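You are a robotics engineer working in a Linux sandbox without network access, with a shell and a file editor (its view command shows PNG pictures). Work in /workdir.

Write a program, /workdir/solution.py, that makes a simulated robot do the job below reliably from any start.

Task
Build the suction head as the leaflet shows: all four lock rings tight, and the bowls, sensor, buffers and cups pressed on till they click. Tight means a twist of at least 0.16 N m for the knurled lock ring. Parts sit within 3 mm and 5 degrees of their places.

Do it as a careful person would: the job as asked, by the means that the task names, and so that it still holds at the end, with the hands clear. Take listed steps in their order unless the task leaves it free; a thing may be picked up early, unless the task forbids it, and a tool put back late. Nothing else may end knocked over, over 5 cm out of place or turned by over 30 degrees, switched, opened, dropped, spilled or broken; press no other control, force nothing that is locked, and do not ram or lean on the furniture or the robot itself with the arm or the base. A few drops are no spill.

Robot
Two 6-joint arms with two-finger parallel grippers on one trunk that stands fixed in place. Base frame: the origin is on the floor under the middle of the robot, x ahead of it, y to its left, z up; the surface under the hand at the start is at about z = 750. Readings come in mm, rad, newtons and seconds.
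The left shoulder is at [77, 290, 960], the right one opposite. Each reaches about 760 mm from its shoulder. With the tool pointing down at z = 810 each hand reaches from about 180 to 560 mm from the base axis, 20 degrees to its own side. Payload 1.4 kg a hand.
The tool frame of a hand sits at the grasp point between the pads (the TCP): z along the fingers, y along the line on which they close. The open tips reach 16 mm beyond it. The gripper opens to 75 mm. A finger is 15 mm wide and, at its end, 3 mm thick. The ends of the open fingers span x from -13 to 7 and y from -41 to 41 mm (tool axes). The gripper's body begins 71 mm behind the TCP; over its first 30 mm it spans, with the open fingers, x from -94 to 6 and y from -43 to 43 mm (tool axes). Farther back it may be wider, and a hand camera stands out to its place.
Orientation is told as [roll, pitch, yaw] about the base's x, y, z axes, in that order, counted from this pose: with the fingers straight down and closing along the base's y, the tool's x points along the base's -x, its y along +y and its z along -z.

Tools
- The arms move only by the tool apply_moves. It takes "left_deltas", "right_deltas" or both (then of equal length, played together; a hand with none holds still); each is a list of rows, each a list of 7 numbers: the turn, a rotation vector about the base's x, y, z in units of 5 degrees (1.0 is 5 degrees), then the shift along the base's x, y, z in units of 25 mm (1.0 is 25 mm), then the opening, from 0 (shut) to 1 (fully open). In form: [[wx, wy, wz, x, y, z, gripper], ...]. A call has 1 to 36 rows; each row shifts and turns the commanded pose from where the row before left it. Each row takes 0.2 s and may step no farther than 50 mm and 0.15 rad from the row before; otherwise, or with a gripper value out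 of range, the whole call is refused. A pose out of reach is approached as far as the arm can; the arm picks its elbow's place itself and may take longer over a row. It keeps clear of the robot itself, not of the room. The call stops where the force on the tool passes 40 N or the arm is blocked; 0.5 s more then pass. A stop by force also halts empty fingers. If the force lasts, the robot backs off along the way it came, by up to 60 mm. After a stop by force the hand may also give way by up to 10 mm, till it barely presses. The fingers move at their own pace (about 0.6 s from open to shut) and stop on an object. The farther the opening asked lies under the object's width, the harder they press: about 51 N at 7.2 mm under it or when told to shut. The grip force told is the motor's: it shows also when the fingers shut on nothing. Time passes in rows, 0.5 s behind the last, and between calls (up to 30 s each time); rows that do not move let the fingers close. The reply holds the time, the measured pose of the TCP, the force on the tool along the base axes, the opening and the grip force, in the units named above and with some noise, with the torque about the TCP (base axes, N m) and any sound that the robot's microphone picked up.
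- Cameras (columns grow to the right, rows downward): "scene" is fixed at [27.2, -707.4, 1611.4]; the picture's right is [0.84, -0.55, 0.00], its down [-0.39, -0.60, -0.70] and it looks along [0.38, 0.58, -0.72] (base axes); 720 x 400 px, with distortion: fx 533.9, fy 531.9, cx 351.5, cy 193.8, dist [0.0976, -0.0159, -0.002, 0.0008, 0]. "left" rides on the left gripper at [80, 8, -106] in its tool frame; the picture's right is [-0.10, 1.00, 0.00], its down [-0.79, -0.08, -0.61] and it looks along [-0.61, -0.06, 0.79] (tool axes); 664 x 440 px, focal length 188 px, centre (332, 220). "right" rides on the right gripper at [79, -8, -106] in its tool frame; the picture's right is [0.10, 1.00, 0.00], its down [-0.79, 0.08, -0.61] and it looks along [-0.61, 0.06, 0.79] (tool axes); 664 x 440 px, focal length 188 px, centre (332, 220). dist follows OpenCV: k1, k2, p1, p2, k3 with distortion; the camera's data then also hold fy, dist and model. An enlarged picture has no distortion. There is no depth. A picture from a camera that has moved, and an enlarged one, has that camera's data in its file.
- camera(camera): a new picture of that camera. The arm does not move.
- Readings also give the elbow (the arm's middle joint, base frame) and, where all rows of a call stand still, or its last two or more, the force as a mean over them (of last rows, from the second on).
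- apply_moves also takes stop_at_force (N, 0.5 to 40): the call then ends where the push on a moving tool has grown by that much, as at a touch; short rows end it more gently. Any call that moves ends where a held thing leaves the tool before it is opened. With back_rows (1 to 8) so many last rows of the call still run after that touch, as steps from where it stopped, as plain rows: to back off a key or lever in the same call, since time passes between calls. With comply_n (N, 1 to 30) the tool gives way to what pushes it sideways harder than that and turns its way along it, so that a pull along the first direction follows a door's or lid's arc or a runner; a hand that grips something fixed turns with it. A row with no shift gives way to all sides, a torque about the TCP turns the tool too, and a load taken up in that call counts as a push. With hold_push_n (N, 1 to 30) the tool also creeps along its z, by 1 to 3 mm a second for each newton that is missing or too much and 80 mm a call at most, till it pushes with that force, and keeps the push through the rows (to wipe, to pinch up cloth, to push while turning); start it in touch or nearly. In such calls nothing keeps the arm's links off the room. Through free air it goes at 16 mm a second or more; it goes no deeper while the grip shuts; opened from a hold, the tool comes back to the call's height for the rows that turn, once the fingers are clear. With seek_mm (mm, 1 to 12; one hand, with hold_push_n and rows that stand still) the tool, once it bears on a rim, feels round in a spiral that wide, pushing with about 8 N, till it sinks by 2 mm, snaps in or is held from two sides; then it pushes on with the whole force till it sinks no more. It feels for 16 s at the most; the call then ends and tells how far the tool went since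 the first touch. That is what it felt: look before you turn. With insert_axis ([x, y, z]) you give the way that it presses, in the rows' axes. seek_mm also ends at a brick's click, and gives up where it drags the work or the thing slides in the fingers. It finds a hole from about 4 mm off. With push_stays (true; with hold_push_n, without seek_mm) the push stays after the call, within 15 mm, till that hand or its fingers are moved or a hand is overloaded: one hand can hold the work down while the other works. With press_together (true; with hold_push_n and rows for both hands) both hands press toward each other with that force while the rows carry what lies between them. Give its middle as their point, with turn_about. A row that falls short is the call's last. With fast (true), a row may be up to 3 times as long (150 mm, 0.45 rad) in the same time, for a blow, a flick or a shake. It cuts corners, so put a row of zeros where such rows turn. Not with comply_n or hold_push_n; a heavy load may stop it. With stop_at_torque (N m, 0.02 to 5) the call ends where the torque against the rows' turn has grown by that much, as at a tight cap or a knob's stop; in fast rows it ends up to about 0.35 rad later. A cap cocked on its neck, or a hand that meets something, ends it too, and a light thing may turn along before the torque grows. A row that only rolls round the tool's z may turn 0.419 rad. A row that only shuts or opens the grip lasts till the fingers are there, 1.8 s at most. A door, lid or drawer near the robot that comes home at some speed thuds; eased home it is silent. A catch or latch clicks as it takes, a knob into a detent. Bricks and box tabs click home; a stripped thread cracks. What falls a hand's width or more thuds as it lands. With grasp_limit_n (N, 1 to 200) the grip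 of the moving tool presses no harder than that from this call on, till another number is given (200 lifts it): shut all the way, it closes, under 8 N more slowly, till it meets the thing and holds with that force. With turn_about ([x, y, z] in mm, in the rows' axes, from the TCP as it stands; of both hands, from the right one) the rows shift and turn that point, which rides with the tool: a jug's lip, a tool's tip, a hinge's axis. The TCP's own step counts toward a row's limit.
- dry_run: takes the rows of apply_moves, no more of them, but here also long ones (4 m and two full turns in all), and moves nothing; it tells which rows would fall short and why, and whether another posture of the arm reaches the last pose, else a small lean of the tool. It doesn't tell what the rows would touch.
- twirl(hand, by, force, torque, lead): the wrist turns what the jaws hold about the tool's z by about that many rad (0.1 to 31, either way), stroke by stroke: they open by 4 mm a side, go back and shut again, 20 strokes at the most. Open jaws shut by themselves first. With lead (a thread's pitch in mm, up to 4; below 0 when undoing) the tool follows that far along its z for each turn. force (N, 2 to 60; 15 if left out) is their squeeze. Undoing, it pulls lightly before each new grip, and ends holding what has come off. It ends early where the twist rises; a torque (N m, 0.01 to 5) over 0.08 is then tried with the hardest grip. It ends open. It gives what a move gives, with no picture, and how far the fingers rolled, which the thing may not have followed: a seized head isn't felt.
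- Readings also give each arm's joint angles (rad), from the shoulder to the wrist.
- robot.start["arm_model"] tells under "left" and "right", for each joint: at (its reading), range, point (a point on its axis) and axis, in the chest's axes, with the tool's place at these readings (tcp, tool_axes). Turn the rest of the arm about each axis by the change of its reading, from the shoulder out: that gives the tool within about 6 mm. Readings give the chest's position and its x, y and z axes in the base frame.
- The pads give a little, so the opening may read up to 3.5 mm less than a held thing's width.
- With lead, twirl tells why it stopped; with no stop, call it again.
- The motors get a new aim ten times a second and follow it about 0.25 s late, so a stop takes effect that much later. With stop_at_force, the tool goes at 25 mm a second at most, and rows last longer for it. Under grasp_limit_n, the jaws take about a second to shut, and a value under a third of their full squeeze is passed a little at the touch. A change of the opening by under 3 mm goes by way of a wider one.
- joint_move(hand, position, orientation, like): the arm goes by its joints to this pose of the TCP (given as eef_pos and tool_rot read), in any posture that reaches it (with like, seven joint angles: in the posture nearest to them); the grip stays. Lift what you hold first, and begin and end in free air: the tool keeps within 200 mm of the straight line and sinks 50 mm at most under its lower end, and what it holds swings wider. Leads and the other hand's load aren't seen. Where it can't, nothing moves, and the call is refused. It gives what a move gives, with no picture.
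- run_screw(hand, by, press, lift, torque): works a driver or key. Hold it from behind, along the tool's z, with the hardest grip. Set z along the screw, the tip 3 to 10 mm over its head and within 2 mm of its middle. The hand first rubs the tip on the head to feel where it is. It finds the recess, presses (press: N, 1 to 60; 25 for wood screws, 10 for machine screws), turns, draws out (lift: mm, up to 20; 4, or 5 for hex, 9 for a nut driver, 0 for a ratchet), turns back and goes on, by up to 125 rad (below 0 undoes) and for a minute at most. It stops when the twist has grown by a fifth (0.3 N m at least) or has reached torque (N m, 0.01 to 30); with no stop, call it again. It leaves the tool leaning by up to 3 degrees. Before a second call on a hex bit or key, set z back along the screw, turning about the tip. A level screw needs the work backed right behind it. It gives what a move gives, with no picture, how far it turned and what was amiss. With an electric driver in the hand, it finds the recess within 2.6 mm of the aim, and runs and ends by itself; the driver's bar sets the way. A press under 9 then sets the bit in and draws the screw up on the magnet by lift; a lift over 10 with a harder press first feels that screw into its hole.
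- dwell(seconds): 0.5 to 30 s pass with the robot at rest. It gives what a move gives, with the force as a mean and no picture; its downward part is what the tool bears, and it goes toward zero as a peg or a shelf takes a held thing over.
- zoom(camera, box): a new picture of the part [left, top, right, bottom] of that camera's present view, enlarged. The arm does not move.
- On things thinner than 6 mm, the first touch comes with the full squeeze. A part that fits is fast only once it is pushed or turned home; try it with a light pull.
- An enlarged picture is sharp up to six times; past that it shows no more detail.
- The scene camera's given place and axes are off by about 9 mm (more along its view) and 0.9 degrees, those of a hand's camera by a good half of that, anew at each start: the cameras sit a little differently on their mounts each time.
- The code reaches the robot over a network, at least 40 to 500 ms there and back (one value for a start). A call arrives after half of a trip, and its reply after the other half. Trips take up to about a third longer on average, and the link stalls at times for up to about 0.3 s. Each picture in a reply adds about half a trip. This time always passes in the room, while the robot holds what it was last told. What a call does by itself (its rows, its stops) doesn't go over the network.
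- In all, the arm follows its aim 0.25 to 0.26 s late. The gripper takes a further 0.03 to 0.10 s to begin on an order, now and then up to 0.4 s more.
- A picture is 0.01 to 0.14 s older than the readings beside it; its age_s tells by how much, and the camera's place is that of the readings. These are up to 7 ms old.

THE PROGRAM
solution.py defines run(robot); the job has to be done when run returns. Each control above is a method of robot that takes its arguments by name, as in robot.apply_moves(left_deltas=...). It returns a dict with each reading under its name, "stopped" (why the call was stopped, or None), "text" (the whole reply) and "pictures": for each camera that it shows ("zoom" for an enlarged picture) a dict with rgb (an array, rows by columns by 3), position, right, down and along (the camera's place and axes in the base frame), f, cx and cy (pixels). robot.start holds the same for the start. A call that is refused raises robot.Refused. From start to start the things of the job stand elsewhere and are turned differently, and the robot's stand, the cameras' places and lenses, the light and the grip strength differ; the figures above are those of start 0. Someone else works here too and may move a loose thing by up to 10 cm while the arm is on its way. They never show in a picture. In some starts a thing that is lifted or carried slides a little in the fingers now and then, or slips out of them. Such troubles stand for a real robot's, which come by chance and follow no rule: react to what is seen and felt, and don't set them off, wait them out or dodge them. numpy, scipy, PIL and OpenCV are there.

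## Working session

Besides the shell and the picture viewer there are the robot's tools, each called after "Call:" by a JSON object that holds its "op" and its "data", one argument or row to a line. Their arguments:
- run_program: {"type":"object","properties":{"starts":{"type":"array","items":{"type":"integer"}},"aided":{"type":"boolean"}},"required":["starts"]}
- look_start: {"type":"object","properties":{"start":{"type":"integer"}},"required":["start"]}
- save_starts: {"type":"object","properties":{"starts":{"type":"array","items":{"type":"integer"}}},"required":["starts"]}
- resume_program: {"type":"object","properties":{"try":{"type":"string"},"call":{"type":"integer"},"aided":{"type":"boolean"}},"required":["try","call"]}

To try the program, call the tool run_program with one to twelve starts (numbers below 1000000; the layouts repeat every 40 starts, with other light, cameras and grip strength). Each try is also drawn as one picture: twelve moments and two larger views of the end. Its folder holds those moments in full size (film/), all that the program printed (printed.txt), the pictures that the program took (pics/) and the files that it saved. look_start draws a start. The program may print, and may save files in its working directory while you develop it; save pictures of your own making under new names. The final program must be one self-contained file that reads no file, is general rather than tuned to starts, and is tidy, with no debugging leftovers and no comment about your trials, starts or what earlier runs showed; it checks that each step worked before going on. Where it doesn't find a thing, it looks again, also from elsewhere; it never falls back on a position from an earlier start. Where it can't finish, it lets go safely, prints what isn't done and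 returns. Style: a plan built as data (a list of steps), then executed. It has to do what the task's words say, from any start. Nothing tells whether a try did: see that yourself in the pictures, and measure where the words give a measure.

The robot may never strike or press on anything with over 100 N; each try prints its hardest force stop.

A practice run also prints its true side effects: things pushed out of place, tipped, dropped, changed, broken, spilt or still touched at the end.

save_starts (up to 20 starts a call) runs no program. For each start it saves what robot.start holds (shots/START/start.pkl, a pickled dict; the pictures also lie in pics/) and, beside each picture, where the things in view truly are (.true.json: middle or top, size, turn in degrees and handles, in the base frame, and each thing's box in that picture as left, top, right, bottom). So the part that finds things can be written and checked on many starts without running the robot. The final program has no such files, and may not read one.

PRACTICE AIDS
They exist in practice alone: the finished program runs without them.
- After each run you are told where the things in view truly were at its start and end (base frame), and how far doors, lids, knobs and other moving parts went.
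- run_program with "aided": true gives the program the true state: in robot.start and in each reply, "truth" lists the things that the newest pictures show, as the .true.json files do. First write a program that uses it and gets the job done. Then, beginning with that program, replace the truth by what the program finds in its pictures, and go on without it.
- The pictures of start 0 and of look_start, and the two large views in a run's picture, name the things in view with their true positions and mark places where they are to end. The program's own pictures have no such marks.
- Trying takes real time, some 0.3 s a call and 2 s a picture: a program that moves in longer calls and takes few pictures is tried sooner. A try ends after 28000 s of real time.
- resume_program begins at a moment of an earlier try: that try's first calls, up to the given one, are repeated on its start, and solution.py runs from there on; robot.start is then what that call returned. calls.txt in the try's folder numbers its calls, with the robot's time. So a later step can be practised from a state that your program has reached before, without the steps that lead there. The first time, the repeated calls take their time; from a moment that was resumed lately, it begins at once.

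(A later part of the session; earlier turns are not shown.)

```bash
cd /workdir && ls -la . src dev && wc -l src/*.py dev/*.py && cat src/a_head.py src/b_model.py
```

```text
.:
total 96
drwxr-xr-x  9 agent agent  4096 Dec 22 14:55 .
drwxr-xr-x 22 root  root   4096 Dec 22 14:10 ..
drwxr-xr-x  3 agent agent  4096 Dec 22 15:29 dev
drwxr-xr-x  2 agent agent  4096 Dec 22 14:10 pics
drwxr-xr-x 23 agent agent  4096 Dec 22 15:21 runs
drwxr-xr-x 22 agent agent  4096 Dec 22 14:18 shots
-rw-r--r--  1 agent agent 55146 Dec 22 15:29 solution.py
drwxr-xr-x  2 agent agent  4096 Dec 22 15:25 src
drwxr-xr-x  3 agent agent  4096 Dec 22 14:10 start0
-rw-r--r--  1 agent agent   533 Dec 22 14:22 tile.py
drwxr-xr-x  2 agent agent  4096 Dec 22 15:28 tmp

dev:
total 160
drwxr-xr-x 3 agent agent  4096 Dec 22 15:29 .
drwxr-xr-x 9 agent agent  4096 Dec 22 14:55 ..
drwxr-xr-x 2 agent agent  4096 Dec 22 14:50 __pycache__
-rw-r--r-- 1 agent agent  5096 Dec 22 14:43 ba.py
-rw-r--r-- 1 agent agent  1332 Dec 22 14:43 ba2.py
-rw-r--r-- 1 agent agent   480 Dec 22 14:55 build.py
-rw-r--r-- 1 agent agent  1219 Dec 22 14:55 devlog.py
-rw-r--r-- 1 agent agent  4440 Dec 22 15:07 e1.py
-rw-r--r-- 1 agent agent  1763 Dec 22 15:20 e2.py
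-rw-r--r-- 1 agent agent   345 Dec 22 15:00 fake.py
-rw-r--r-- 1 agent agent  1541 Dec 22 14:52 fr1.py
-rw-r--r-- 1 agent agent   789 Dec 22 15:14 jr.py
-rw-r--r-- 1 agent agent  1251 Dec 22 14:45 kin1.py
-rw-r--r-- 1 agent agent  1626 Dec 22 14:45 kin2.py
-rw-r--r-- 1 agent agent 55473 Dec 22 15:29 lib.py
-rw-r--r-- 1 agent agent  5014 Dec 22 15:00 old_arm.py
-rw-r--r-- 1 agent agent  1462 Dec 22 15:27 prof.py
-rw-r--r-- 1 agent agent  1442 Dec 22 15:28 rec.py
-rw-r--r-- 1 agent agent  1386 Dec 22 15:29 replay.py
-rw-r--r-- 1 agent agent   900 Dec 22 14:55 t1.py
-rw-r--r-- 1 agent agent  1639 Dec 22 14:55 t2.py
-rw-r--r-- 1 agent agent  1880 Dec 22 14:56 t3.py
-rw-r--r-- 1 agent agent  5087 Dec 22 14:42 x.py

src:
total 76
drwxr-xr-x 2 agent agent  4096 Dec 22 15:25 .
drwxr-xr-x 9 agent agent  4096 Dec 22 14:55 ..
-rw-r--r-- 1 agent agent  2801 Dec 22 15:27 a_head.py
-rw-r--r-- 1 agent agent  1494 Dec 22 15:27 b_model.py
-rw-r--r-- 1 agent agent 16763 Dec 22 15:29 c_view.py
-rw-r--r-- 1 agent agent 10456 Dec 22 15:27 c_xshape.py
-rw-r--r-- 1 agent agent 10221 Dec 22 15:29 d_chain.py
-rw-r--r-- 1 agent agent  3175 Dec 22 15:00 e_room.py
-rw-r--r-- 1 agent agent 10563 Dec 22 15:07 f_arm.py
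    93 src/a_head.py
    36 src/b_model.py
   354 src/c_view.py
   172 src/c_xshape.py
   191 src/d_chain.py
    68 src/e_room.py
   209 src/f_arm.py
    75 dev/ba.py
    20 dev/ba2.py
     9 dev/build.py
    24 dev/devlog.py
    75 dev/e1.py
    24 dev/e2.py
     8 dev/fake.py
    24 dev/fr1.py
    13 dev/jr.py
    22 dev/kin1.py
    25 dev/kin2.py
  1123 dev/lib.py
   101 dev/old_arm.py
    28 dev/prof.py
    27 dev/rec.py
    21 dev/replay.py
    15 dev/t1.py
    21 dev/t2.py
    26 dev/t3.py
    95 dev/x.py
  2899 total
"""Build the suction head as the leaflet shows.

All places are kept in the mat's frame: the origin lies on the mat under the
middle of the base plate, x points toward the leaflet, y to the left, z up.
Lengths are in mm, angles in rad.  Poses are 4 x 4 matrices.
"""
from dataclasses import dataclass, field

import cv2
import numpy as np
from scipy.spatial.transform import Rotation

cv2.setNumThreads(1)

X, Y, Z = np.eye(3)
DEG = np.pi / 180
TOOL_DOWN = np.diag([-1.0, 1.0, -1.0])


class Trouble(Exception):
    """A step did not work and has to be tried anew."""


# ---------------------------------------------------------------- geometry

def turn(vector):
    return Rotation.from_rotvec(vector).as_matrix()


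def turn_vector(matrix):
    return Rotation.from_matrix(matrix).as_rotvec()


def unit(v):
    return v / np.maximum(np.linalg.norm(v, axis=-1, keepdims=True), 1e-9)


def angle_between(a, b):
    return np.arccos(np.clip(np.sum(a * b, axis=-1), -1, 1))


def pose_of(rotation=np.eye(3), place=(0, 0, 0)):
    rotation, place = np.asarray(rotation, float), np.asarray(place, float)
    pose = np.zeros(np.broadcast_shapes(rotation.shape[:-2], place.shape[:-1]) + (4, 4))
    pose[..., :3, :3], pose[..., :3, 3], pose[..., 3, 3] = rotation, place, 1
    return pose


def inverse(pose):
    back = np.swapaxes(pose[..., :3, :3], -1, -2)
    return pose_of(back, -(back @ pose[..., :3, 3:])[..., 0])


def carry(pose, points):
    """Points (n, 3) of a frame, in the frame that holds the pose (or each of the poses)."""
    return np.asarray(points, float) @ np.swapaxes(pose[..., :3, :3], -1, -2) + (
        pose[..., None, :3, 3] if pose.ndim > 2 else pose[:3, 3])


def shifted(pose, shift):
    return pose_of(pose[..., :3, :3], pose[..., :3, 3] + shift)


def nudged(pose, step):
    """The pose shifted by step[:3] and turned about its own origin by step[3:]."""
    return pose_of(turn(step[3:]) @ pose[:3, :3], pose[:3, 3] + step[:3])


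def step_between(start, end):
    return np.r_[end[:3, 3] - start[:3, 3], turn_vector(end[:3, :3] @ start[:3, :3].T)]


def frame_along(axis):
    """A rotation whose z is the axis."""
    return frame_toward(axis, np.where(np.abs(axis[..., :1]) < 0.8, X, Y))


def frame_toward(axis, toward):
    """A rotation whose z is the axis and whose x leans to the given side."""
    side = unit(np.cross(axis, toward))
    return np.stack([np.cross(side, axis), side, np.broadcast_to(axis, side.shape)], -1)


def level(azimuth):
    """Level unit vectors at these azimuths."""
    return np.stack([np.cos(azimuth), np.sin(azimuth), np.zeros(np.shape(azimuth))], -1)


def camera_pose(shot):
    axes = np.column_stack([shot["right"], shot["down"], shot["along"]])
    return pose_of(Rotation.from_matrix(axes).as_matrix(), shot["position"])


# ---------------------------------------------------------------- the kit

MAT_HEIGHT = 762.0
TABLE_Z = -12.0
TABLE_FRONT = -246.0
PLATE_Z = 33.4
MAT = np.array([[-200.0, -400.0, TABLE_Z], [90.0, 400.0, 0.0]])
PLATE = np.array([[-60.0, -120.0, PLATE_Z - 18], [60.0, 120.0, PLATE_Z]])
BAR = np.array([[-163.0, -76.0, 0.0], [-131.0, 76.0, 16.0]])
STEMS = [(38.0, 95.0), (38.0, -95.0), (-38.0, 95.0), (-38.0, -95.0)]
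STEM_HEIGHT = 64.0
SEATS = [(30.0, 31.0), (30.0, -31.0)]
SENSOR_HOLE = (-34.0, 0.0)
BUFFER_HOLES = [(-34.0, 46.0), (-34.0, -46.0)]
BAR_HOLES = [(-147.0, 60.0), (-147.0, 0.0), (-147.0, -60.0)]
PINS = [(3, 358), (3, 303), (3, 248), (3, 192), (-147, 277), (-147, 218),
        (-78, -198), (-78, -274), (10, -350)]
ROBOT_DECK = np.array([[-85.0, -430.0, 790.0], [162.0, 430.0, 858.0]])


def ground_height(points):
    """The height of the table, the mat, the bar or the plate under each point."""
    x, y = points[..., 0], points[..., 1]
    height = np.full(x.shape, TABLE_Z)
    for low, high in (MAT, BAR, PLATE):
        height[(x > low[0]) & (x < high[0]) & (y > low[1]) & (y < high[1])] = high[2]
    return height


def finger_corners(opening, side):
    """Corners of one finger's hull in the tool frame."""
    outline = [(7, 16, 3), (-9, 16, 3), (7, -10, 8), (-36, -10, 8), (7, -55, 23), (-84, -55, 23),
               (7, -71, 23), (-98, -62, 23), (-98, -71, 23)]
    return np.array([(x, side * (opening / 2 + y), z) for x, z, thick in outline for y in (0, thick)])
```

```bash
cd /workdir && cat src/c_view.py
```

```text
# ---------------------------------------------------------------- pictures

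class View:
    """A picture with its camera's pose in the mat's frame."""

    def __init__(self, shot, pose):
        self.rgb, self.f, self.pose = shot["rgb"], shot["f"], pose
        self.middle = np.array([shot["cx"], shot["cy"]]) - 0.5
        self.size = np.array(self.rgb.shape[1::-1])
        self.image = cv2.GaussianBlur(self.rgb.astype(np.float32), (0, 0), 0.7)
        self.hidden = np.zeros(self.rgb.shape[:2], np.uint8)
        self.levels = {}

    @property
    def eye(self):
        return self.pose[:3, 3]

    def project(self, points, pose=None):
        """Pixels of points; those behind the camera land far outside."""
        pose = self.pose if pose is None else pose
        local = (points - pose[:3, 3]) @ pose[:3, :3]
        pixels = self.middle + self.f * local[..., :2] / np.maximum(local[..., 2:], 5)
        return np.where(local[..., 2:] > 5, np.clip(pixels, -2e4, 2e4), -2e4)

    def rays(self, pixels):
        flat = (np.asarray(pixels) - self.middle) / self.f
        return np.concatenate([flat, np.ones(flat.shape[:-1] + (1,))], -1) @ self.pose[:3, :3].T

    def on_level(self, pixels, z):
        rays = self.rays(pixels)
        return self.eye + rays * ((z - self.eye[2]) / np.minimum(rays[..., 2:], -1e-3))

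    def sample(self, image, pixels, outside=0):
        flat = pixels.reshape(len(pixels), -1, 2).astype(np.float32)
        values = cv2.remap(image, flat, None, cv2.INTER_LINEAR,
                           borderMode=cv2.BORDER_CONSTANT, borderValue=outside)
        return values.reshape(pixels.shape[:-1] + image.shape[2:])

    def shows(self, pixels, border=3):
        inside = ((pixels >= border) & (pixels < self.size - border - 1)).all(-1)
        cells = np.clip(pixels, 0, self.size - 1).astype(int)
        return inside & (self.hidden[cells[..., 1], cells[..., 0]] == 0)

    def paint(self, mask, points, value=1, grow=0, pose=None):
        """Fill the hull of the points' image in a mask."""
        pixels = self.project(points, pose)
        if (pixels > -2e4).all():
            hull = cv2.convexHull(np.round(pixels).astype(np.int32))
            cv2.fillConvexPoly(mask, hull, value)
            if grow:
                cv2.polylines(mask, [hull], True, value, 2 * grow)

    def scale_at(self, point):
        """Pixels per mm at a point."""
        return self.f / max((point - self.eye) @ self.pose[:3, 2], 20)

    def maps(self, point):
        """The picture's edge and colour maps, at a size that suits things near a point."""
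        return self.level(int(np.clip(self.scale_at(point) / 1.6 + 0.3, 1, 5)))

    def level(self, shrink):
        if shrink not in self.levels:
            self.levels[shrink] = Maps(self, shrink)
        return self.levels[shrink]

    def normals(self, points, tangents):
        """Pixels of outline points, and the unit normals of the outline there."""
        pixels = self.project(points)
        along = unit(self.project(points + 0.1 * tangents) - pixels)
        return pixels, np.stack([-along[:, 1], along[:, 0]], -1)

    def edges(self, points, tangents, reach, image=None):
        """Look across an outline for the picture's edges.

        Gives the offset of each edge in pixels, its strength, and how the
        outline point's pixel moves across the edge with the point.
        """
        image = self.image if image is None else image
        pixels, normals = self.normals(points, tangents)
        spacing = max(0.5, reach / 10)
        steps = np.arange(-int(reach / spacing) - 2, int(reach / spacing) + 3) * spacing
        along = np.stack([normals[:, 1], -normals[:, 0]], -1)
        grid = (pixels[:, None, None] + normals[:, None, None] * steps[:, None, None]
                + along[:, None, None] * np.array([-1.5, 0, 1.5])[:, None])
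        grid = np.clip(grid, 0, self.size - 1)
        profile = self.sample(image, grid).mean(2).reshape(len(points), len(steps), -1)
        slope = np.linalg.norm(profile[:, 2:] - profile[:, :-2], axis=2) / (2 * spacing)
        before, here, after = slope[:, :-2], slope[:, 1:-1], slope[:, 2:]
        steps = steps[2:-2]
        peaks = (here > before) & (here >= after)
        best = np.argmax(peaks * here * np.exp(-0.8 * (steps / reach) ** 2), axis=1)
        rows = np.arange(len(points))
        a, b, c = before[rows, best], here[rows, best], after[rows, best]
        offsets = steps[best] + spacing * np.clip(0.5 * (a - c) / (a - 2 * b + c - 1e-6), -0.5, 0.5)
        strength = b * peaks.any(1) * self.shows(pixels)
        local = (points - self.eye) @ self.pose[:3, :3]
        depth = np.maximum(local[:, 2:], 5)
        pull = np.c_[normals, -(normals * local[:, :2]).sum(1, keepdims=True) / depth] * self.f / depth
        return offsets, strength, pull @ self.pose[:3, :3].T


def ramp(values, zero, one):
    return np.clip((values - zero) / (one - zero), 0, 1)


def colour_map(rgb, colour):
    """How well each pixel fits a colour, from 0 to 1."""
    red, green, blue = np.moveaxis(rgb.astype(np.float32), -1, 0)
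    top = np.maximum(np.maximum(red, green), blue)
    if colour == "dark":
        return ramp(top, 105, 75) * ramp(top - np.minimum(red, blue), 30, 18)
    if colour == "pale":
        return ramp(top, 45, 70) * ramp(np.abs(blue - red) / (top + 10), 0.4, 0.25)
    if colour == "cool":
        return ramp(top, 25, 45) * ramp((red - blue) / (top + 10), 0.3, 0.15)
    hue = (green - blue) / np.maximum(red - blue, 1)
    low, high = {"red": (-0.5, 0.13), "orange": (0.2, 0.5), "yellow": (0.6, 1.1)}[colour]
    return (ramp((red - blue) / (red + 15), 0.25, 0.45)
            * ramp(hue, low - 0.08, low) * ramp(hue, high + 0.08, high))


class Maps:
    """For scoring guesses: how near each pixel is to an edge of each of eight directions."""

    def __init__(self, view, shrink):
        self.shrink = shrink
        width, height = view.size // shrink
        self.rgb, hidden = (cv2.resize(image[:height * shrink, :width * shrink], (width, height),
                                       interpolation=cv2.INTER_AREA) for image in (view.rgb, view.hidden * 255))
        self.open = np.pad(hidden[1:-1, 1:-1] == 0, 1)
        tone = cv2.GaussianBlur(20 * np.sqrt(self.rgb.astype(np.float32) + 12), (0, 0), 0.8)
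        dx, dy = cv2.Sobel(tone, -1, 1, 0) / 8, cv2.Sobel(tone, -1, 0, 1) / 8
        xx, xy, yy = (dx * dx).sum(-1), (dx * dy).sum(-1), (dy * dy).sum(-1)
        strength = np.sqrt(xx + yy)
        sharp = np.maximum(strength - 0.6 * cv2.medianBlur(np.minimum(strength * 8, 255).astype(np.uint8), 9) / 8, 0)
        thin = cv2.Canny((dx * 32).astype(np.int16), (dy * 32).astype(np.int16), 16, 24, L2gradient=True) > 0
        self.ridges = thin * ramp(np.log(sharp + 0.1), np.log(0.9), np.log(5.0)).astype(np.float32)
        angle = np.arctan2(2 * xy, xx - yy) / 2
        channels = []
        for direction in np.arange(8) * np.pi / 8:
            near = self.ridges * ramp(np.cos(2 * (angle - direction)), 0.5, 0.87).astype(np.float32)
            spread = near
            for grow, keep in enumerate((0.85, 0.6, 0.4, 0.22)):
                spread = cv2.dilate(spread, cv2.getStructuringElement(grow % 2, (3, 3)))
                near = np.maximum(near, keep * spread)
            channels.append((255 * near).astype(np.uint8))
        self.near = np.stack(channels, -1)
        self.colours = {}

    def colour(self, name):
        if name not in self.colours:
            fit = colour_map(self.rgb, name)
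            self.colours[name] = cv2.morphologyEx(fit, cv2.MORPH_CLOSE, np.ones((3, 3), np.uint8))
        return self.colours[name]

    def cells(self, pixels):
        """Flat indices of the view's pixels in these maps."""
        height, width = self.open.shape
        cells = (pixels + 0.5) * np.float32(1 / self.shrink)
        return (np.clip(cells[..., 1], 0, height - 1).astype(np.int32) * width
                + np.clip(cells[..., 0], 0, width - 1).astype(np.int32))


def line_points(start, end, count, margin=0.06):
    start, end = np.asarray(start, float), np.asarray(end, float)
    shares = np.linspace(margin, 1 - margin, count)[:, None]
    return start + (end - start) * shares, np.tile(unit(end - start), (count, 1))


def arc_points(centre, radius, count, middle=0.0, half=np.pi):
    angles = middle + half * ((np.arange(count) + 0.5) * 2 / count - 1)
    return np.asarray(centre, float) + radius * level(angles), level(angles + np.pi / 2)


def joined(pieces):
    return tuple(np.concatenate(column) for column in zip(*pieces))


def robust_solve(slopes, offsets, weights, scale, prior, gap):
    """The step that best meets the offsets and a prior (information, gap to its mean)."""
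    step = np.zeros(slopes.shape[1])
    for widen in (3.0, 2.0, 1.4, 1.0, 1.0):
        trust = weights / (1 + ((offsets - slopes @ step) / (scale * widen)) ** 2) ** 2
        information = slopes.T @ (slopes * trust[:, None])
        step = np.linalg.solve(information + prior, slopes.T @ (trust * offsets) + prior @ gap)
    return step, information


def crosses_box(points, eye, box):
    """Whether the box stands between each point and the eye."""
    rays = eye - points
    ends = np.array([(corner - points) / np.where(np.abs(rays) < 1e-9, 1e-9, rays) for corner in box])
    return np.maximum(ends.min(0).max(-1), 0.004) < np.minimum(ends.max(0).min(-1), 1)


def box_outline(box, eye, spacing, rims=True):
    """The edges of a box's top and, of the sides that face the eye, the lower ones.

    Without rims the upper edges of those sides are left out."""
    pieces = []
    for axis in (0, 1):
        for end, outward in ((0, -1), (1, 1)):
            start, stop = box[0].copy(), box[1].copy()
            start[axis] = stop[axis] = box[end, axis]
            facing = (eye[axis] - start[axis]) * outward > 0 and box[0, 2] < box[1, 2]
            for z in box[:1 + rims, 2] if facing else box[1:, 2]:
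                start[2] = stop[2] = z
                length = np.linalg.norm(stop - start)
                pieces.append(line_points(start, stop, int(length / spacing), 4 / length))
    return pieces


def post_outline(foot, radius, low, high, eye):
    """The two side edges of an upright post."""
    facing = np.arctan2(eye[1] - foot[1], eye[0] - foot[0])
    half = np.arccos(min(1.0, radius / np.hypot(*(eye - foot)[:2])))
    return [line_points(side + low * Z, side + high * Z, int((high - low) / 4) + 1)
            for side in foot + radius * level(facing + np.array([-half, half]))]


def fixture_outline(eye):
    """Points and tangents on the edges of the mat, the plate and the bar."""
    pieces = (box_outline(MAT, eye, 10, False) + box_outline(PLATE[[0, 1]] * [1, 1, 0] + PLATE_Z * Z, eye, 5)
              + box_outline(BAR * [1, 1, 0] + BAR[1, 2] * Z, eye, 8))
    pieces += [arc_points((*hole, PLATE_Z), 5.0, 10) for hole in BUFFER_HOLES]
    pieces.append(arc_points((*SENSOR_HOLE, PLATE_Z), 7.0, 12))
    for x, y in SEATS:
        pieces.append(arc_points((x, y, PLATE_Z), 12.85, 10, np.arctan2(eye[1] - y, eye[0] - x), 1.3))
    for x, y in STEMS:
        for radius, low, high in ((3.9, 4, 30), (2.95, 50, 61)):
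            pieces += post_outline(np.array([x, y, PLATE_Z]), radius, low, high, eye)
    points, tangents = joined(pieces)
    clear = ~crosses_box(points, eye, PLATE + [[0.5], [-0.5]])
    return points[clear], tangents[clear]


def blueness(rgb):
    """How blue each pixel is against its brightness: about 0.3 on the mat, 0 on grey."""
    rgb = rgb.astype(np.float32)
    return (rgb[..., 2] - rgb[..., 0]) / (rgb[..., 2] + rgb[..., 0] + 25)


def mat_evidence(rgb):
    """1 where a pixel is as blue as the mat, -1 where it is light and not blue, else near 0."""
    rgb = cv2.GaussianBlur(rgb.astype(np.float32), (0, 0), 1.0)
    blue = np.clip((blueness(rgb) - 0.14) / 0.05, -1, 1)
    light = np.clip(rgb.max(-1) / 60 - 0.9, 0.1, 1)
    return np.where(blue > 0, blue, blue * light).astype(np.float32)


def mat_pattern(spacing):
    """Points in the mat's frame, with 1 where they are blue and -1 where they are not."""
    x, y = np.meshgrid(np.arange(MAT[0, 0] - 40, MAT[1, 0] + 40, spacing) + spacing / 2,
                       np.arange(MAT[0, 1] - 60, MAT[1, 1] + 60, spacing) + spacing / 2)
    points = np.c_[x.ravel(), y.ravel(), np.zeros(x.size)]
    signs = -np.ones(len(points))
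    for box, sign in ((MAT, 1), (PLATE, -1), (BAR, -1)):
        inside = ((points[:, :2] > box[0, :2]) & (points[:, :2] < box[1, :2])).all(1)
        signs[inside], points[inside, 2] = sign, box[1, 2]
    return points, signs


def find_mat(shots):
    """The mat's rough pose in the robot's base frame, from its blue in several pictures."""
    cell, low = 8.0, np.array([-300.0, -1100.0])
    x, y = np.meshgrid(np.arange(190), np.arange(275))
    ground = np.stack([low[0] + x * cell, low[1] + y * cell, np.full(x.shape, MAT_HEIGHT)], -1)
    evidence = np.zeros(x.shape, np.float32)
    for shot in shots:
        view = View(shot, camera_pose(shot))
        seen = view.sample(mat_evidence(view.rgb), view.project(ground))
        evidence += np.where(seen > 0, seen, 0.5 * seen) * (ground[..., 0] > 60)
    points, signs = mat_pattern(cell / 2)
    best = (-np.inf, None)
    for yaw in np.arange(-70, 71, 2) * DEG:
        cells = np.round(points @ turn(yaw * Z).T / cell).astype(int) + 70
        pattern = np.zeros((141, 141), np.float32)
        np.add.at(pattern, (cells[:, 1], cells[:, 0]), signs)
        _, score, _, at = cv2.minMaxLoc(cv2.filter2D(evidence, -1, pattern, borderType=cv2.BORDER_CONSTANT))
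        if score > best[0]:
            best = (score, pose_of(turn(yaw * Z), [*(low + np.array(at) * cell), MAT_HEIGHT]))
    return best[1]


def search_pose(view, spread, score, rounds):
    """Move a view to the pose that scores best among tries around it; spread is its covariance.

    score takes a function from points to their pixels in each try, and the round's number.
    """
    generator = np.random.default_rng(0)
    root, mean = np.linalg.cholesky(spread), np.zeros(6)
    scatter = 1.3 * np.eye(6)
    for number in range(rounds):
        tries = mean + generator.standard_normal((200, 6)) @ scatter.T
        steps = tries @ root.T
        back = inverse(pose_of(turn(steps[:, 3:]) @ view.pose[:3, :3], view.eye + steps[:, :3]))

        def project(points):
            local = carry(back, points)
            return view.middle + view.f * local[..., :2] / np.maximum(local[..., 2:], 5)

        elite = tries[np.argsort(2 * (tries ** 2).sum(1) - score(project, number))[:20]]
        scatter = np.linalg.cholesky(0.7 * np.cov(elite.T) + 0.3 * scatter @ scatter.T)
        mean = elite.mean(0)
    view.pose = nudged(view.pose, root @ mean)


def align_by_blue(view, spread):
    """Bring a view near its true pose by the mat's blue."""
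    evidence = mat_evidence(view.rgb) * (view.hidden == 0)
    points, signs = mat_pattern(14.0)

    def score(project, number):
        seen = view.sample(cv2.GaussianBlur(evidence, (0, 0), 5.5 - number / 2), project(points))
        return seen @ signs - 0.5 * np.abs(seen).sum(1)

    search_pose(view, spread, score, 9)


def align_by_edges(view, spread):
    """Bring a view near its true pose by the fixture's edges."""
    points, tangents = fixture_outline(view.eye)
    pixels, normals = view.normals(points, tangents)
    shown = view.shows(pixels)
    across = np.round(np.arctan2(normals[shown, 1], normals[shown, 0]) * 8 / np.pi).astype(int) % 8
    coarse = 4 if view.f > 300 else 2

    def score(project, number):
        maps = view.level(max(coarse >> number // 4, 1))
        return maps.near.ravel()[maps.cells(project(points[shown])) * 8 + across].sum(1) * 2.0 / max(len(across), 60)

    search_pose(view, spread, score, 11)


def align_to_fixture(view, expected, spread, reaches):
    """Fit a view's pose to the fixture's edges.

    Gives the information gained on the pose, and the share of the edges in
    sight that were found.
    """
    prior = np.linalg.inv(spread)
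    for reach in reaches:
        points, tangents = fixture_outline(view.eye)
        offsets, strength, pull = view.edges(points, tangents, reach)
        slopes = np.c_[-pull, np.cross(pull, points - view.eye)]
        scale = max(0.5, reach / 5)
        weights = ramp(strength, 1, 5) / (2.5 * scale) ** 2
        step, information = robust_solve(slopes, offsets, weights, scale, prior,
                                         step_between(view.pose, expected))
        view.pose = nudged(view.pose, step)
    found = (np.abs(offsets - slopes @ step) < 0.7 + view.f / 1000) & (strength > 1.5)
    return information, found.sum() / max(view.shows(view.project(points)).sum(), 25)
```

```bash
cd /workdir && cat src/c_xshape.py src/d_chain.py
```

```text
# ---------------------------------------------------------------- the parts' shapes

class Shape:
    """A body of revolution, in a frame that has its origin in the middle of its foot.

    The profile runs in (radius, height) from the foot up the outside and back in
    over the top; creases are those of its circles that show as edges.
    """

    CELL = 0.1
    MARKS = 48

    def __init__(self, colour, profile, creases):
        self.colour = colour
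        self.profile, self.creases = np.array(profile, float), np.array(creases, float)
        self.radius, self.length = self.profile.max(0)
        self.middle = self.length / 2 * Z
        self.section = np.zeros((int(self.length / self.CELL) + 12, int(self.radius / self.CELL) + 12), np.uint8)
        cv2.fillPoly(self.section, [np.round(self.profile / self.CELL + [0, 5]).astype(np.int32)], 1)
        self.section = cv2.erode(self.section, np.ones((5, 5), np.uint8))
        corners = cv2.convexHull(self.profile.astype(np.float32))[:, 0]
        self.hull = np.concatenate([arc_points((0, 0, z), r, 16, np.pi / 16)[0] for r, z in corners if r])
        self.sketches = {}

    def placed(self, centres, axes):
        """The poses that have these middles and axes."""
        return pose_of(frame_along(axes), centres - axes * self.length / 2)

    def hides(self, points, eye):
        """Whether the body stands between each point and the eye, all in its own frame."""
        steps = np.arange(0.7, self.length + self.radius, 1.0)[:, None]
        march = points[:, None] + unit(eye - points)[:, None] * steps
        rows = np.clip(march[..., 2] / self.CELL + 5.5, 0, self.section.shape[0] - 1)
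        columns = np.clip(np.hypot(march[..., 0], march[..., 1]) / self.CELL, 0, self.section.shape[1] - 1)
        return self.section[rows.astype(int), columns.astype(int)].any(1)

    def outline(self, eye, spacing):
        """Points and tangents of the edges that show from an eye in the body's own frame."""
        pieces = [arc_points((0, 0, z), r, int(2 * np.pi * r / spacing) + 4) for r, z in self.creases]
        away, facing = np.hypot(eye[0], eye[1]), np.arctan2(eye[1], eye[0])
        for (r0, z0), (r1, z1) in zip(self.profile, self.profile[1:]):
            if z1 - z0 < 2:
                continue
            cosine = (r0 + (r1 - r0) / (z1 - z0) * (eye[2] - z0)) / max(away, 1e-6)
            if abs(cosine) < 0.95:
                for out in level(facing + np.array([-1, 1]) * np.arccos(cosine)):
                    count = int((z1 - z0) / spacing) + 1
                    pieces.append(line_points(r0 * out + z0 * Z, r1 * out + z1 * Z, count, 0.5 / count))
        points, tangents = joined(pieces)
        shown = ~self.hides(points, eye)
        return points[shown], tangents[shown]

    def sketch(self, slant, distance):
        """Marks on the outline for an eye on the body's x side, measured from its middle: their
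        points and tangents, and the way out of the silhouette for those that lie on it."""
        key = (round(slant / (3 * DEG)), round(np.log(distance) * 3))
        if key not in self.sketches:
            eye = self.middle + np.exp(key[1] / 3) * (turn(key[0] * 3 * DEG * Y) @ Z)
            points, tangents = self.outline(eye, 1.0)
            rays = unit(points - eye)
            normals = unit(np.cross(tangents, rays))
            misses = [~self.hides(points + side * normals + self.length * rays * 0.7, eye)
                      & ~self.hides(points + side * normals, eye) for side in (1.5, -1.5)]
            outward = normals * (1.0 * misses[0] - misses[1])[:, None]
            kept = np.arange(len(points)) if self.colour != "red" else np.flatnonzero(outward.any(1))
            kept = kept[np.linspace(0, len(kept) - 1, self.MARKS).astype(int)]
            self.sketches[key] = np.array([points[kept] - self.middle, tangents[kept], outward[kept]])
        return self.sketches[key]

    def score(self, views, centres, axes):
        """How well the views bear out guesses: several middles (axes, middles, 3) for each axis."""
        total = weights = 0
        anchors = centres.mean(1)
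        for view in views:
            maps = view.maps(anchors.mean(0))
            sight = view.eye - anchors
            slants, distances = angle_between(unit(sight), axes), np.linalg.norm(sight, axis=1)
            sketches = np.array([self.sketch(*seen) for seen in zip(slants, distances)])
            points, tangents, outward = np.swapaxes(sketches, 0, 1) @ np.swapaxes(frame_toward(axes, sight), 1, 2)
            points = points + anchors[:, None]
            pixels = view.project(points)
            along = view.project(points + 0.1 * tangents) - pixels
            across = np.round(np.arctan2(along[..., 0], -along[..., 1]) * 8 / np.pi).astype(np.int32) % 8
            out = (view.project(points + 2.2 * outward) - pixels).astype(np.float32)[:, None]
            moves = (view.project(centres) - view.project(anchors)[:, None]).astype(np.float32)
            marks = pixels.astype(np.float32)[:, None] + moves[:, :, None]
            cells = maps.cells(marks)
            clear = ~(crosses_box(points, view.eye, PLATE) | crosses_box(points, view.eye, BAR))
            shown = maps.open.ravel()[cells] & clear[:, None]
            rim = shown & outward.any(-1)[:, None]
            colour = maps.colour(self.colour).ravel()
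            edges = (maps.near.ravel()[cells * 8 + across[:, None]] * shown).sum(-1) / 255
            inside, outside = ((colour[maps.cells(marks + side * out)] * rim).sum(-1) / (rim.sum(-1) + 0.5)
                               for side in (-1, 1))
            count = shown.sum(-1)
            if self.colour in ("pale", "cool"):
                fit = edges * (0.5 + 0.5 * inside)
            else:
                fit = edges * (0.1 + 0.6 * inside) + 0.3 * count * (inside - outside)
            sharpness = min(view.scale_at(anchors.mean(0)), 3.0)
            total, weights = total + sharpness * fit, weights + sharpness * count
        return total / np.maximum(weights + 8, 45)

    def search(self, views, pose, spread, rests=False, rounds=5):
        """Improve a rough pose by trying guesses around it; spread is in mm and rad.
        With rests, the guesses lie on the ground.  Gives the best pose and its score."""
        generator = np.random.default_rng(0)
        centre, axis = carry(pose, self.middle), pose[:3, 2]
        for narrow in 0.62 ** np.arange(rounds):
            tips = generator.standard_normal((24 if spread[1] else 1, 3)) * spread[1] * narrow
            shifts = generator.standard_normal((len(tips), 100 if spread[1] else 400, 3)) * spread[0] * narrow
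            tips[0] = shifts[0, 0] = 0
            axes, centres = unit(axis + tips), centre + shifts
            if rests:
                centres = self.resting(centres, axes)
            scores = self.score(views, centres, axes)
            best = np.unravel_index(np.argmax(scores), scores.shape)
            centre, axis = centres[best], axes[best[0]]
        return self.placed(centre, axis), scores[best]

    def resting(self, centres, axes):
        """These middles (axes, middles, 3), at the height where the body touches the ground."""
        hull = (self.hull - self.middle) @ np.swapaxes(frame_toward(axes, Z + 1e-3 * X), 1, 2)
        lifts = ground_height(centres[:, :, None, :2] + hull[:, None, :, :2]) - hull[:, None, :, 2]
        return np.concatenate([centres[..., :2], lifts.max(-1)[..., None]], -1)

    def fit(self, views, pose, spread, reaches=(1.2, 0.7, 0.5), expected=None):
        """Fit a pose to the edges in the views; spread is the covariance of the expected pose.

        Gives the pose, its covariance and the share of the edges in sight that were found.
        """
        expected, prior = pose if expected is None else expected, np.linalg.inv(spread)
        images = [self.picture_of(view, pose) for view in views]
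        for reach in reaches:
            rows = []
            for view, image in zip(views, images):
                points, tangents = self.outline(carry(inverse(pose), view.eye), 1.2)
                points, tangents = carry(pose, points), tangents @ pose[:3, :3].T
                pixel = 1 / view.scale_at(pose[:3, 3])
                offsets, strength, pull = view.edges(points, tangents, max(reach / pixel, 2), image)
                rows.append((np.c_[pull, np.cross(points - pose[:3, 3], pull)] * pixel, offsets * pixel,
                             ramp(strength, 0.4, 2.0), view.shows(view.project(points))))
            slopes, offsets, trust, shown = joined(rows)
            scale = max(0.15, reach / 4)
            step, information = robust_solve(slopes, offsets, trust / (2 * scale) ** 2, scale, prior,
                                             step_between(pose, expected))
            pose = nudged(pose, step)
        found = (np.abs(offsets - slopes @ step) < 0.3) * trust
        return pose, np.linalg.inv(information + prior), found.sum() / max(shown.sum(), 30)

    def picture_of(self, view, pose):
        """The image whose edges are the body's: for a spring, its red with the gaps closed."""
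        if self.colour != "red":
            return view.image
        size = 2 * int(2.5 * view.scale_at(pose[:3, 3])) + 1
        brush = cv2.getStructuringElement(cv2.MORPH_ELLIPSE, (size, size))
        closed = cv2.morphologyEx((100 * colour_map(view.image, "red")).astype(np.uint8), cv2.MORPH_CLOSE, brush)
        return cv2.GaussianBlur(closed.astype(np.float32), (0, 0), 1.0)


SHAPES = {
    "spring": Shape("red", [(0, 0), (7.3, 0), (7.3, 26), (0, 26)], [(7.3, 0.5), (7.3, 25.5)]),
    "ring": Shape("cool", [(0, 0), (9, 0), (9, 5), (12.8, 5), (12.8, 14), (0, 14)], [(9, 0), (12.8, 5), (12.8, 14), (4.2, 14), (4.2, 0)]),
    "filter": Shape("pale", [(0, 0), (10, 0), (10, 24), (0, 24)], [(10, 0), (10, 24), (6, 24), (6, 0)]),
    "bowl": Shape("cool", [(0, 0), (16.5, 0), (16.5, 6), (16.2, 6), (16.2, 35), (14, 37), (0, 37)], [(16.5, 0), (16.5, 6), (16, 36)]),
    "sensor": Shape("orange", [(0, 0), (6, 0), (6, 14), (9, 14), (9, 64), (0, 64)], [(6, 0), (9, 14), (9, 19), (8.8, 63.6)]),
    "buffer": Shape("yellow", [(0, 0), (4, 0), (4, 15), (9, 15), (9, 50), (7.3, 56), (0, 56)], [(4, 0), (9, 15), (7.3, 55.6)]),
    "cup": Shape("dark", [(0, 0), (9, 0), (9, 13), (14, 17), (10, 21), (15, 25), (11, 29), (20, 35.5), (3, 30), (0, 30)],
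                 [(9, 0), (14, 17), (15, 25), (20, 35.5), (3, 30)]),
}


# ---------------------------------------------------------------- the arms

class Chain:
    """An arm's nominal kinematics in the robot's base frame."""

    JOINTS = [0, 1, 3, 4, 5, 6]
    SQUARE = np.array([0, 0, 1, 1, 1, 0]) * np.pi / 2

    def __init__(self, start, hand):
        model = start["arm_model"][hand]
        chest = np.round(start["chest position"], 0)
        self.limits = np.array(model["range"])[self.JOINTS]
        self.zero = np.array(model["at"])[self.JOINTS]
        self.points = np.array(model["point"])[self.JOINTS] + chest
        self.axes = unit(np.array(model["axis"])[self.JOINTS])
        axes = Rotation.from_matrix(np.array(model["tool_axes"]).T).as_matrix()
        self.tool = pose_of(axes, np.array(model["tcp"]) + chest)
        tool, self.points, axes = self.forward(self.SQUARE)
        self.points[:, 1] = self.points[0, 1]
        self.zero, self.axes = self.SQUARE, np.round(axes)
        self.tool = pose_of(TOOL_DOWN, [tool[0, 3], self.points[0, 1], tool[2, 3]])
        upper, fore = np.diff(self.points[1:4], axis=0)
        self.straight = self.SQUARE[2] - angle_between(unit(upper), unit(fore))

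    def forward(self, joints):
        """The tool's pose, and a point on each joint's axis with that axis."""
        joints = np.asarray(joints)
        link = pose_of(place=np.zeros(joints.shape[:-1] + (3,)))
        turns = turn(((joints - self.zero)[..., None] * self.axes).reshape(-1, 3))
        turns = turns.reshape(joints.shape + (3, 3))
        moves = pose_of(turns, self.points - (turns @ self.points[:, :, None])[..., 0])
        points, axes = [], []
        for index in range(6):
            points.append(link[..., :3, :3] @ self.points[index] + link[..., :3, 3])
            axes.append(link[..., :3, :3] @ self.axes[index])
            link = link @ moves[..., index, :, :]
        return link @ self.tool, np.stack(points, -2), np.stack(axes, -2)

    def solve(self, poses):
        """Joint angles for tool poses, elbow up; NaN where the arm is too short."""
        foot = self.points[0]
        wrist = np.array([self.points[5, 0], foot[1], self.points[4, 2]])
        _, shoulder, elbow, knuckle = (self.points[:4, 0] - foot[0]) + 1j * self.points[:4, 2]
        rotation = poses[..., :3, :3] @ TOOL_DOWN
        centre = poses[..., :3, 3] - rotation @ (self.tool[:3, 3] - wrist)
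        out = centre - foot
        swing = np.arctan2(out[..., 1], out[..., 0])
        rest = turn(-swing[..., None] * Z) @ rotation
        pitch = np.arctan2(rest[..., 0, 2], rest[..., 2, 2])
        lean = -np.arcsin(np.clip(rest[..., 1, 2], -1, 1))
        roll = np.arctan2(rest[..., 1, 0], rest[..., 1, 1])
        drop = wrist[0] - foot[0] + 1j * wrist[2] - knuckle
        span = (np.hypot(out[..., 0], out[..., 1]) + 1j * centre[..., 2]
                - drop * np.exp(-1j * pitch) - shoulder)
        upper, fore = elbow - shoulder, knuckle - elbow
        cosine = (abs(span) ** 2 - abs(upper) ** 2 - abs(fore) ** 2) / (2 * abs(upper * fore))
        bend = np.arccos(np.where(np.abs(cosine) < 1, cosine, np.nan)) + np.angle(fore / upper)
        lift = -np.angle(span / (upper + fore * np.exp(-1j * np.nan_to_num(bend))))
        signs = self.axes.sum(1)
        return self.SQUARE + signs * np.stack([swing, lift, bend, pitch - lift - bend, lean, roll], -1)

    def torques(self, tool, points, axes):
        """The arm's weight on each joint in N m, roughly."""
        centres = np.array([points[0], (points[1] + points[2]) / 2, (points[2] + points[3]) / 2,
                            points[4], points[5], carry(tool, [-10, 0, -105])])
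        newtons = np.array([0, 12.8, 9.8, 4.4, 3.9, 7.4])
        moments = np.cumsum((centres * newtons[:, None])[::-1], 0)[::-1]
        levers = moments - np.cumsum(newtons[::-1])[::-1, None] * points
        return (axes * np.cross(levers, -Z)).sum(1) / 1000


class Calibration:
    """Where an arm's tool and camera truly are for its readings, learnt from pictures.

    A Kalman filter holds the foot's pose in the mat's frame, each joint's offset,
    sag under weight and play, the camera's pose on its mount, and a rest that
    is only good near the posture of the last picture.
    """

    FOOT, OFFSET, SAG, PLAY, MOUNT, REST = (slice(6 * n, 6 * n + 6) for n in range(6))
    UNMODELLED = np.diag([0.6] * 3 + [0.002] * 3) ** 2
    WOBBLE = np.diag([0.25] * 3 + [0.001] * 3) ** 2
    DOUBT = np.diag([2.5] * 3 + [0.008] * 3) ** 2

    def __init__(self, chain, mount, base):
        self.chain, self.nominal_mount, self.nominal_base = chain, mount, base
        self.state = np.zeros(36)
        self.state[self.SAG] = [0, 0.0008, 0.001, 0.008, 0.018, 0.02]
        self.state[self.PLAY] = [-0.0028, -0.0008, -0.0003, -0.0004, -0.001, -0.001]
        self.spread = np.diag([25, 25, 10, 0.015, 0.015, 0.04,
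                               0.01, 0.02, 0.03, 0.05, 0.04, 0.04,
                               1e-5, 0.001, 0.002, 0.004, 0.007, 0.01,
                               0.0012, 0.0007, 0.0005, 0.0005, 0.0007, 0.0007,
                               4, 3, 5, 0.007, 0.007, 0.007, 0, 0, 0, 0, 0, 0]) ** 2
        self.anchor = np.full(6, 10.0)

    @property
    def base(self):
        """The robot's base frame in the mat's frame, as this arm's foot has it."""
        foot = pose_of(place=self.chain.points[0])
        return nudged(self.nominal_base @ foot, self.state[self.FOOT]) @ inverse(foot)

    @property
    def mount(self):
        return nudged(self.nominal_mount, self.state[self.MOUNT])

    def errors(self, joints, sides):
        torques = self.chain.torques(*self.chain.forward(joints))
        return self.state[self.OFFSET] + self.state[self.SAG] * torques + self.state[self.PLAY] * sides

    def fade(self, joints):
        return np.exp(-np.linalg.norm(joints - self.anchor) / 1.0)

    def tool(self, joints, sides):
        """The tool's true pose for joint readings; sides tells where each joint came from."""
        pose = self.base @ self.chain.forward(joints + self.errors(joints, sides))[0]
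        return nudged(pose, self.state[self.REST] * self.fade(joints))

    def joints(self, pose, sides=0):
        """The joint readings at which the tool truly has this pose."""
        rest = self.state[self.REST] * np.nan_to_num(self.fade(self.rough_joints(pose)))
        true = self.chain.solve(inverse(self.base) @ nudged(pose, -rest))
        if np.isnan(true).any():
            raise Trouble("a place is out of reach")
        return true - self.errors(true - self.state[self.OFFSET], sides)

    def rough_tool(self, joints):
        return self.base @ self.chain.forward(joints + self.state[self.OFFSET])[0]

    def rough_joints(self, poses):
        return self.chain.solve(inverse(self.base) @ poses) - self.state[self.OFFSET]

    def camera(self, joints, sides):
        """Move the filter to a posture.  Gives the camera's expected pose and how it depends on the state."""
        keep = np.r_[np.ones(30), np.full(6, self.fade(joints))]
        self.state, self.spread, self.anchor = self.state * keep, self.spread * np.outer(keep, keep), joints
        self.spread[self.REST, self.REST] += (1 - keep[-1] ** 2) * self.UNMODELLED
        base, tool = self.base, self.tool(joints, sides)
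        torques = self.chain.torques(*self.chain.forward(joints))
        _, points, axes = self.chain.forward(joints + self.errors(joints, sides))
        points, axes = carry(base, points), axes @ base[:3, :3].T
        pose = tool @ self.mount
        by_joint = np.r_[np.cross(axes, pose[:3, 3] - points).T, axes.T]
        by_foot, by_rest = np.eye(6), np.eye(6)
        by_foot[:3, 3:] = np.cross(np.eye(3), pose[:3, 3] - points[0]).T
        by_rest[:3, 3:] = np.cross(np.eye(3), pose[:3, 3] - tool[:3, 3]).T
        by_mount = np.kron(np.eye(2), tool[:3, :3])
        return pose, np.c_[by_foot, by_joint, by_joint * torques, by_joint * sides, by_mount, by_rest]

    def learn(self, slopes, noise, step, information):
        """Take in a fit that moved a quantity by step; slopes ties it to the state."""
        total = slopes @ self.spread @ slopes.T + noise
        shared = self.spread @ slopes.T
        gained = np.linalg.solve(np.eye(len(step)) + information @ total, information)
        self.state = self.state + shared @ np.linalg.solve(total, step)
        self.spread = self.spread - shared @ gained @ shared.T
        self.spread = (self.spread + self.spread.T) / 2 + np.diag(np.diag(self.spread)) * 1e-5

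    def locate(self, view, joints, sides):
        """Set a view's pose by the fixture's edges in it, learn from it, and tell if they were found."""
        expected, slopes = self.camera(joints, sides)
        spread = slopes @ self.spread @ slopes.T + self.WOBBLE
        across = np.c_[np.eye(3) / 200, np.cross(np.eye(3), expected[:3, 2]).T]
        doubt = np.sqrt(np.linalg.eigvalsh(across @ spread @ across.T)[-1])
        view.pose = expected
        if doubt > 0.05:
            align_by_blue(view, spread)
        elif view.shows(view.project(fixture_outline(view.eye)[0])).sum() < 25:
            return False
        begin, best = view.pose, (0, expected)
        for searching in (False, True):
            view.pose = begin
            if searching:
                align_by_edges(view, self.DOUBT + spread * min(1, (0.02 / doubt) ** 2))
            reaches = [reach for reach in (10, 7) if reach < 2.5 * doubt * view.f and not searching]
            share = align_to_fixture(view, expected, spread + self.DOUBT, reaches + [4.5, 3, 2.5])[1]
            best = max(best, (share - 0.05 * searching, view.pose), key=lambda pair: pair[0])
            if share > 0.8:
                break
        view.pose = best[1]
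        information, share = align_to_fixture(view, expected, spread, [2.5, 2])
        step = step_between(expected, view.pose)
        surprise = step @ np.linalg.solve(spread, step)
        view.share, view.chi, view.doubt, view.step, view.searched = share, surprise, doubt * view.f, step, searching  # DEV
        if share < 0.55 or surprise > 200 * share ** 3:
            view.pose = expected
            return False
        self.learn(slopes, self.WOBBLE, step, information)
        return True
```

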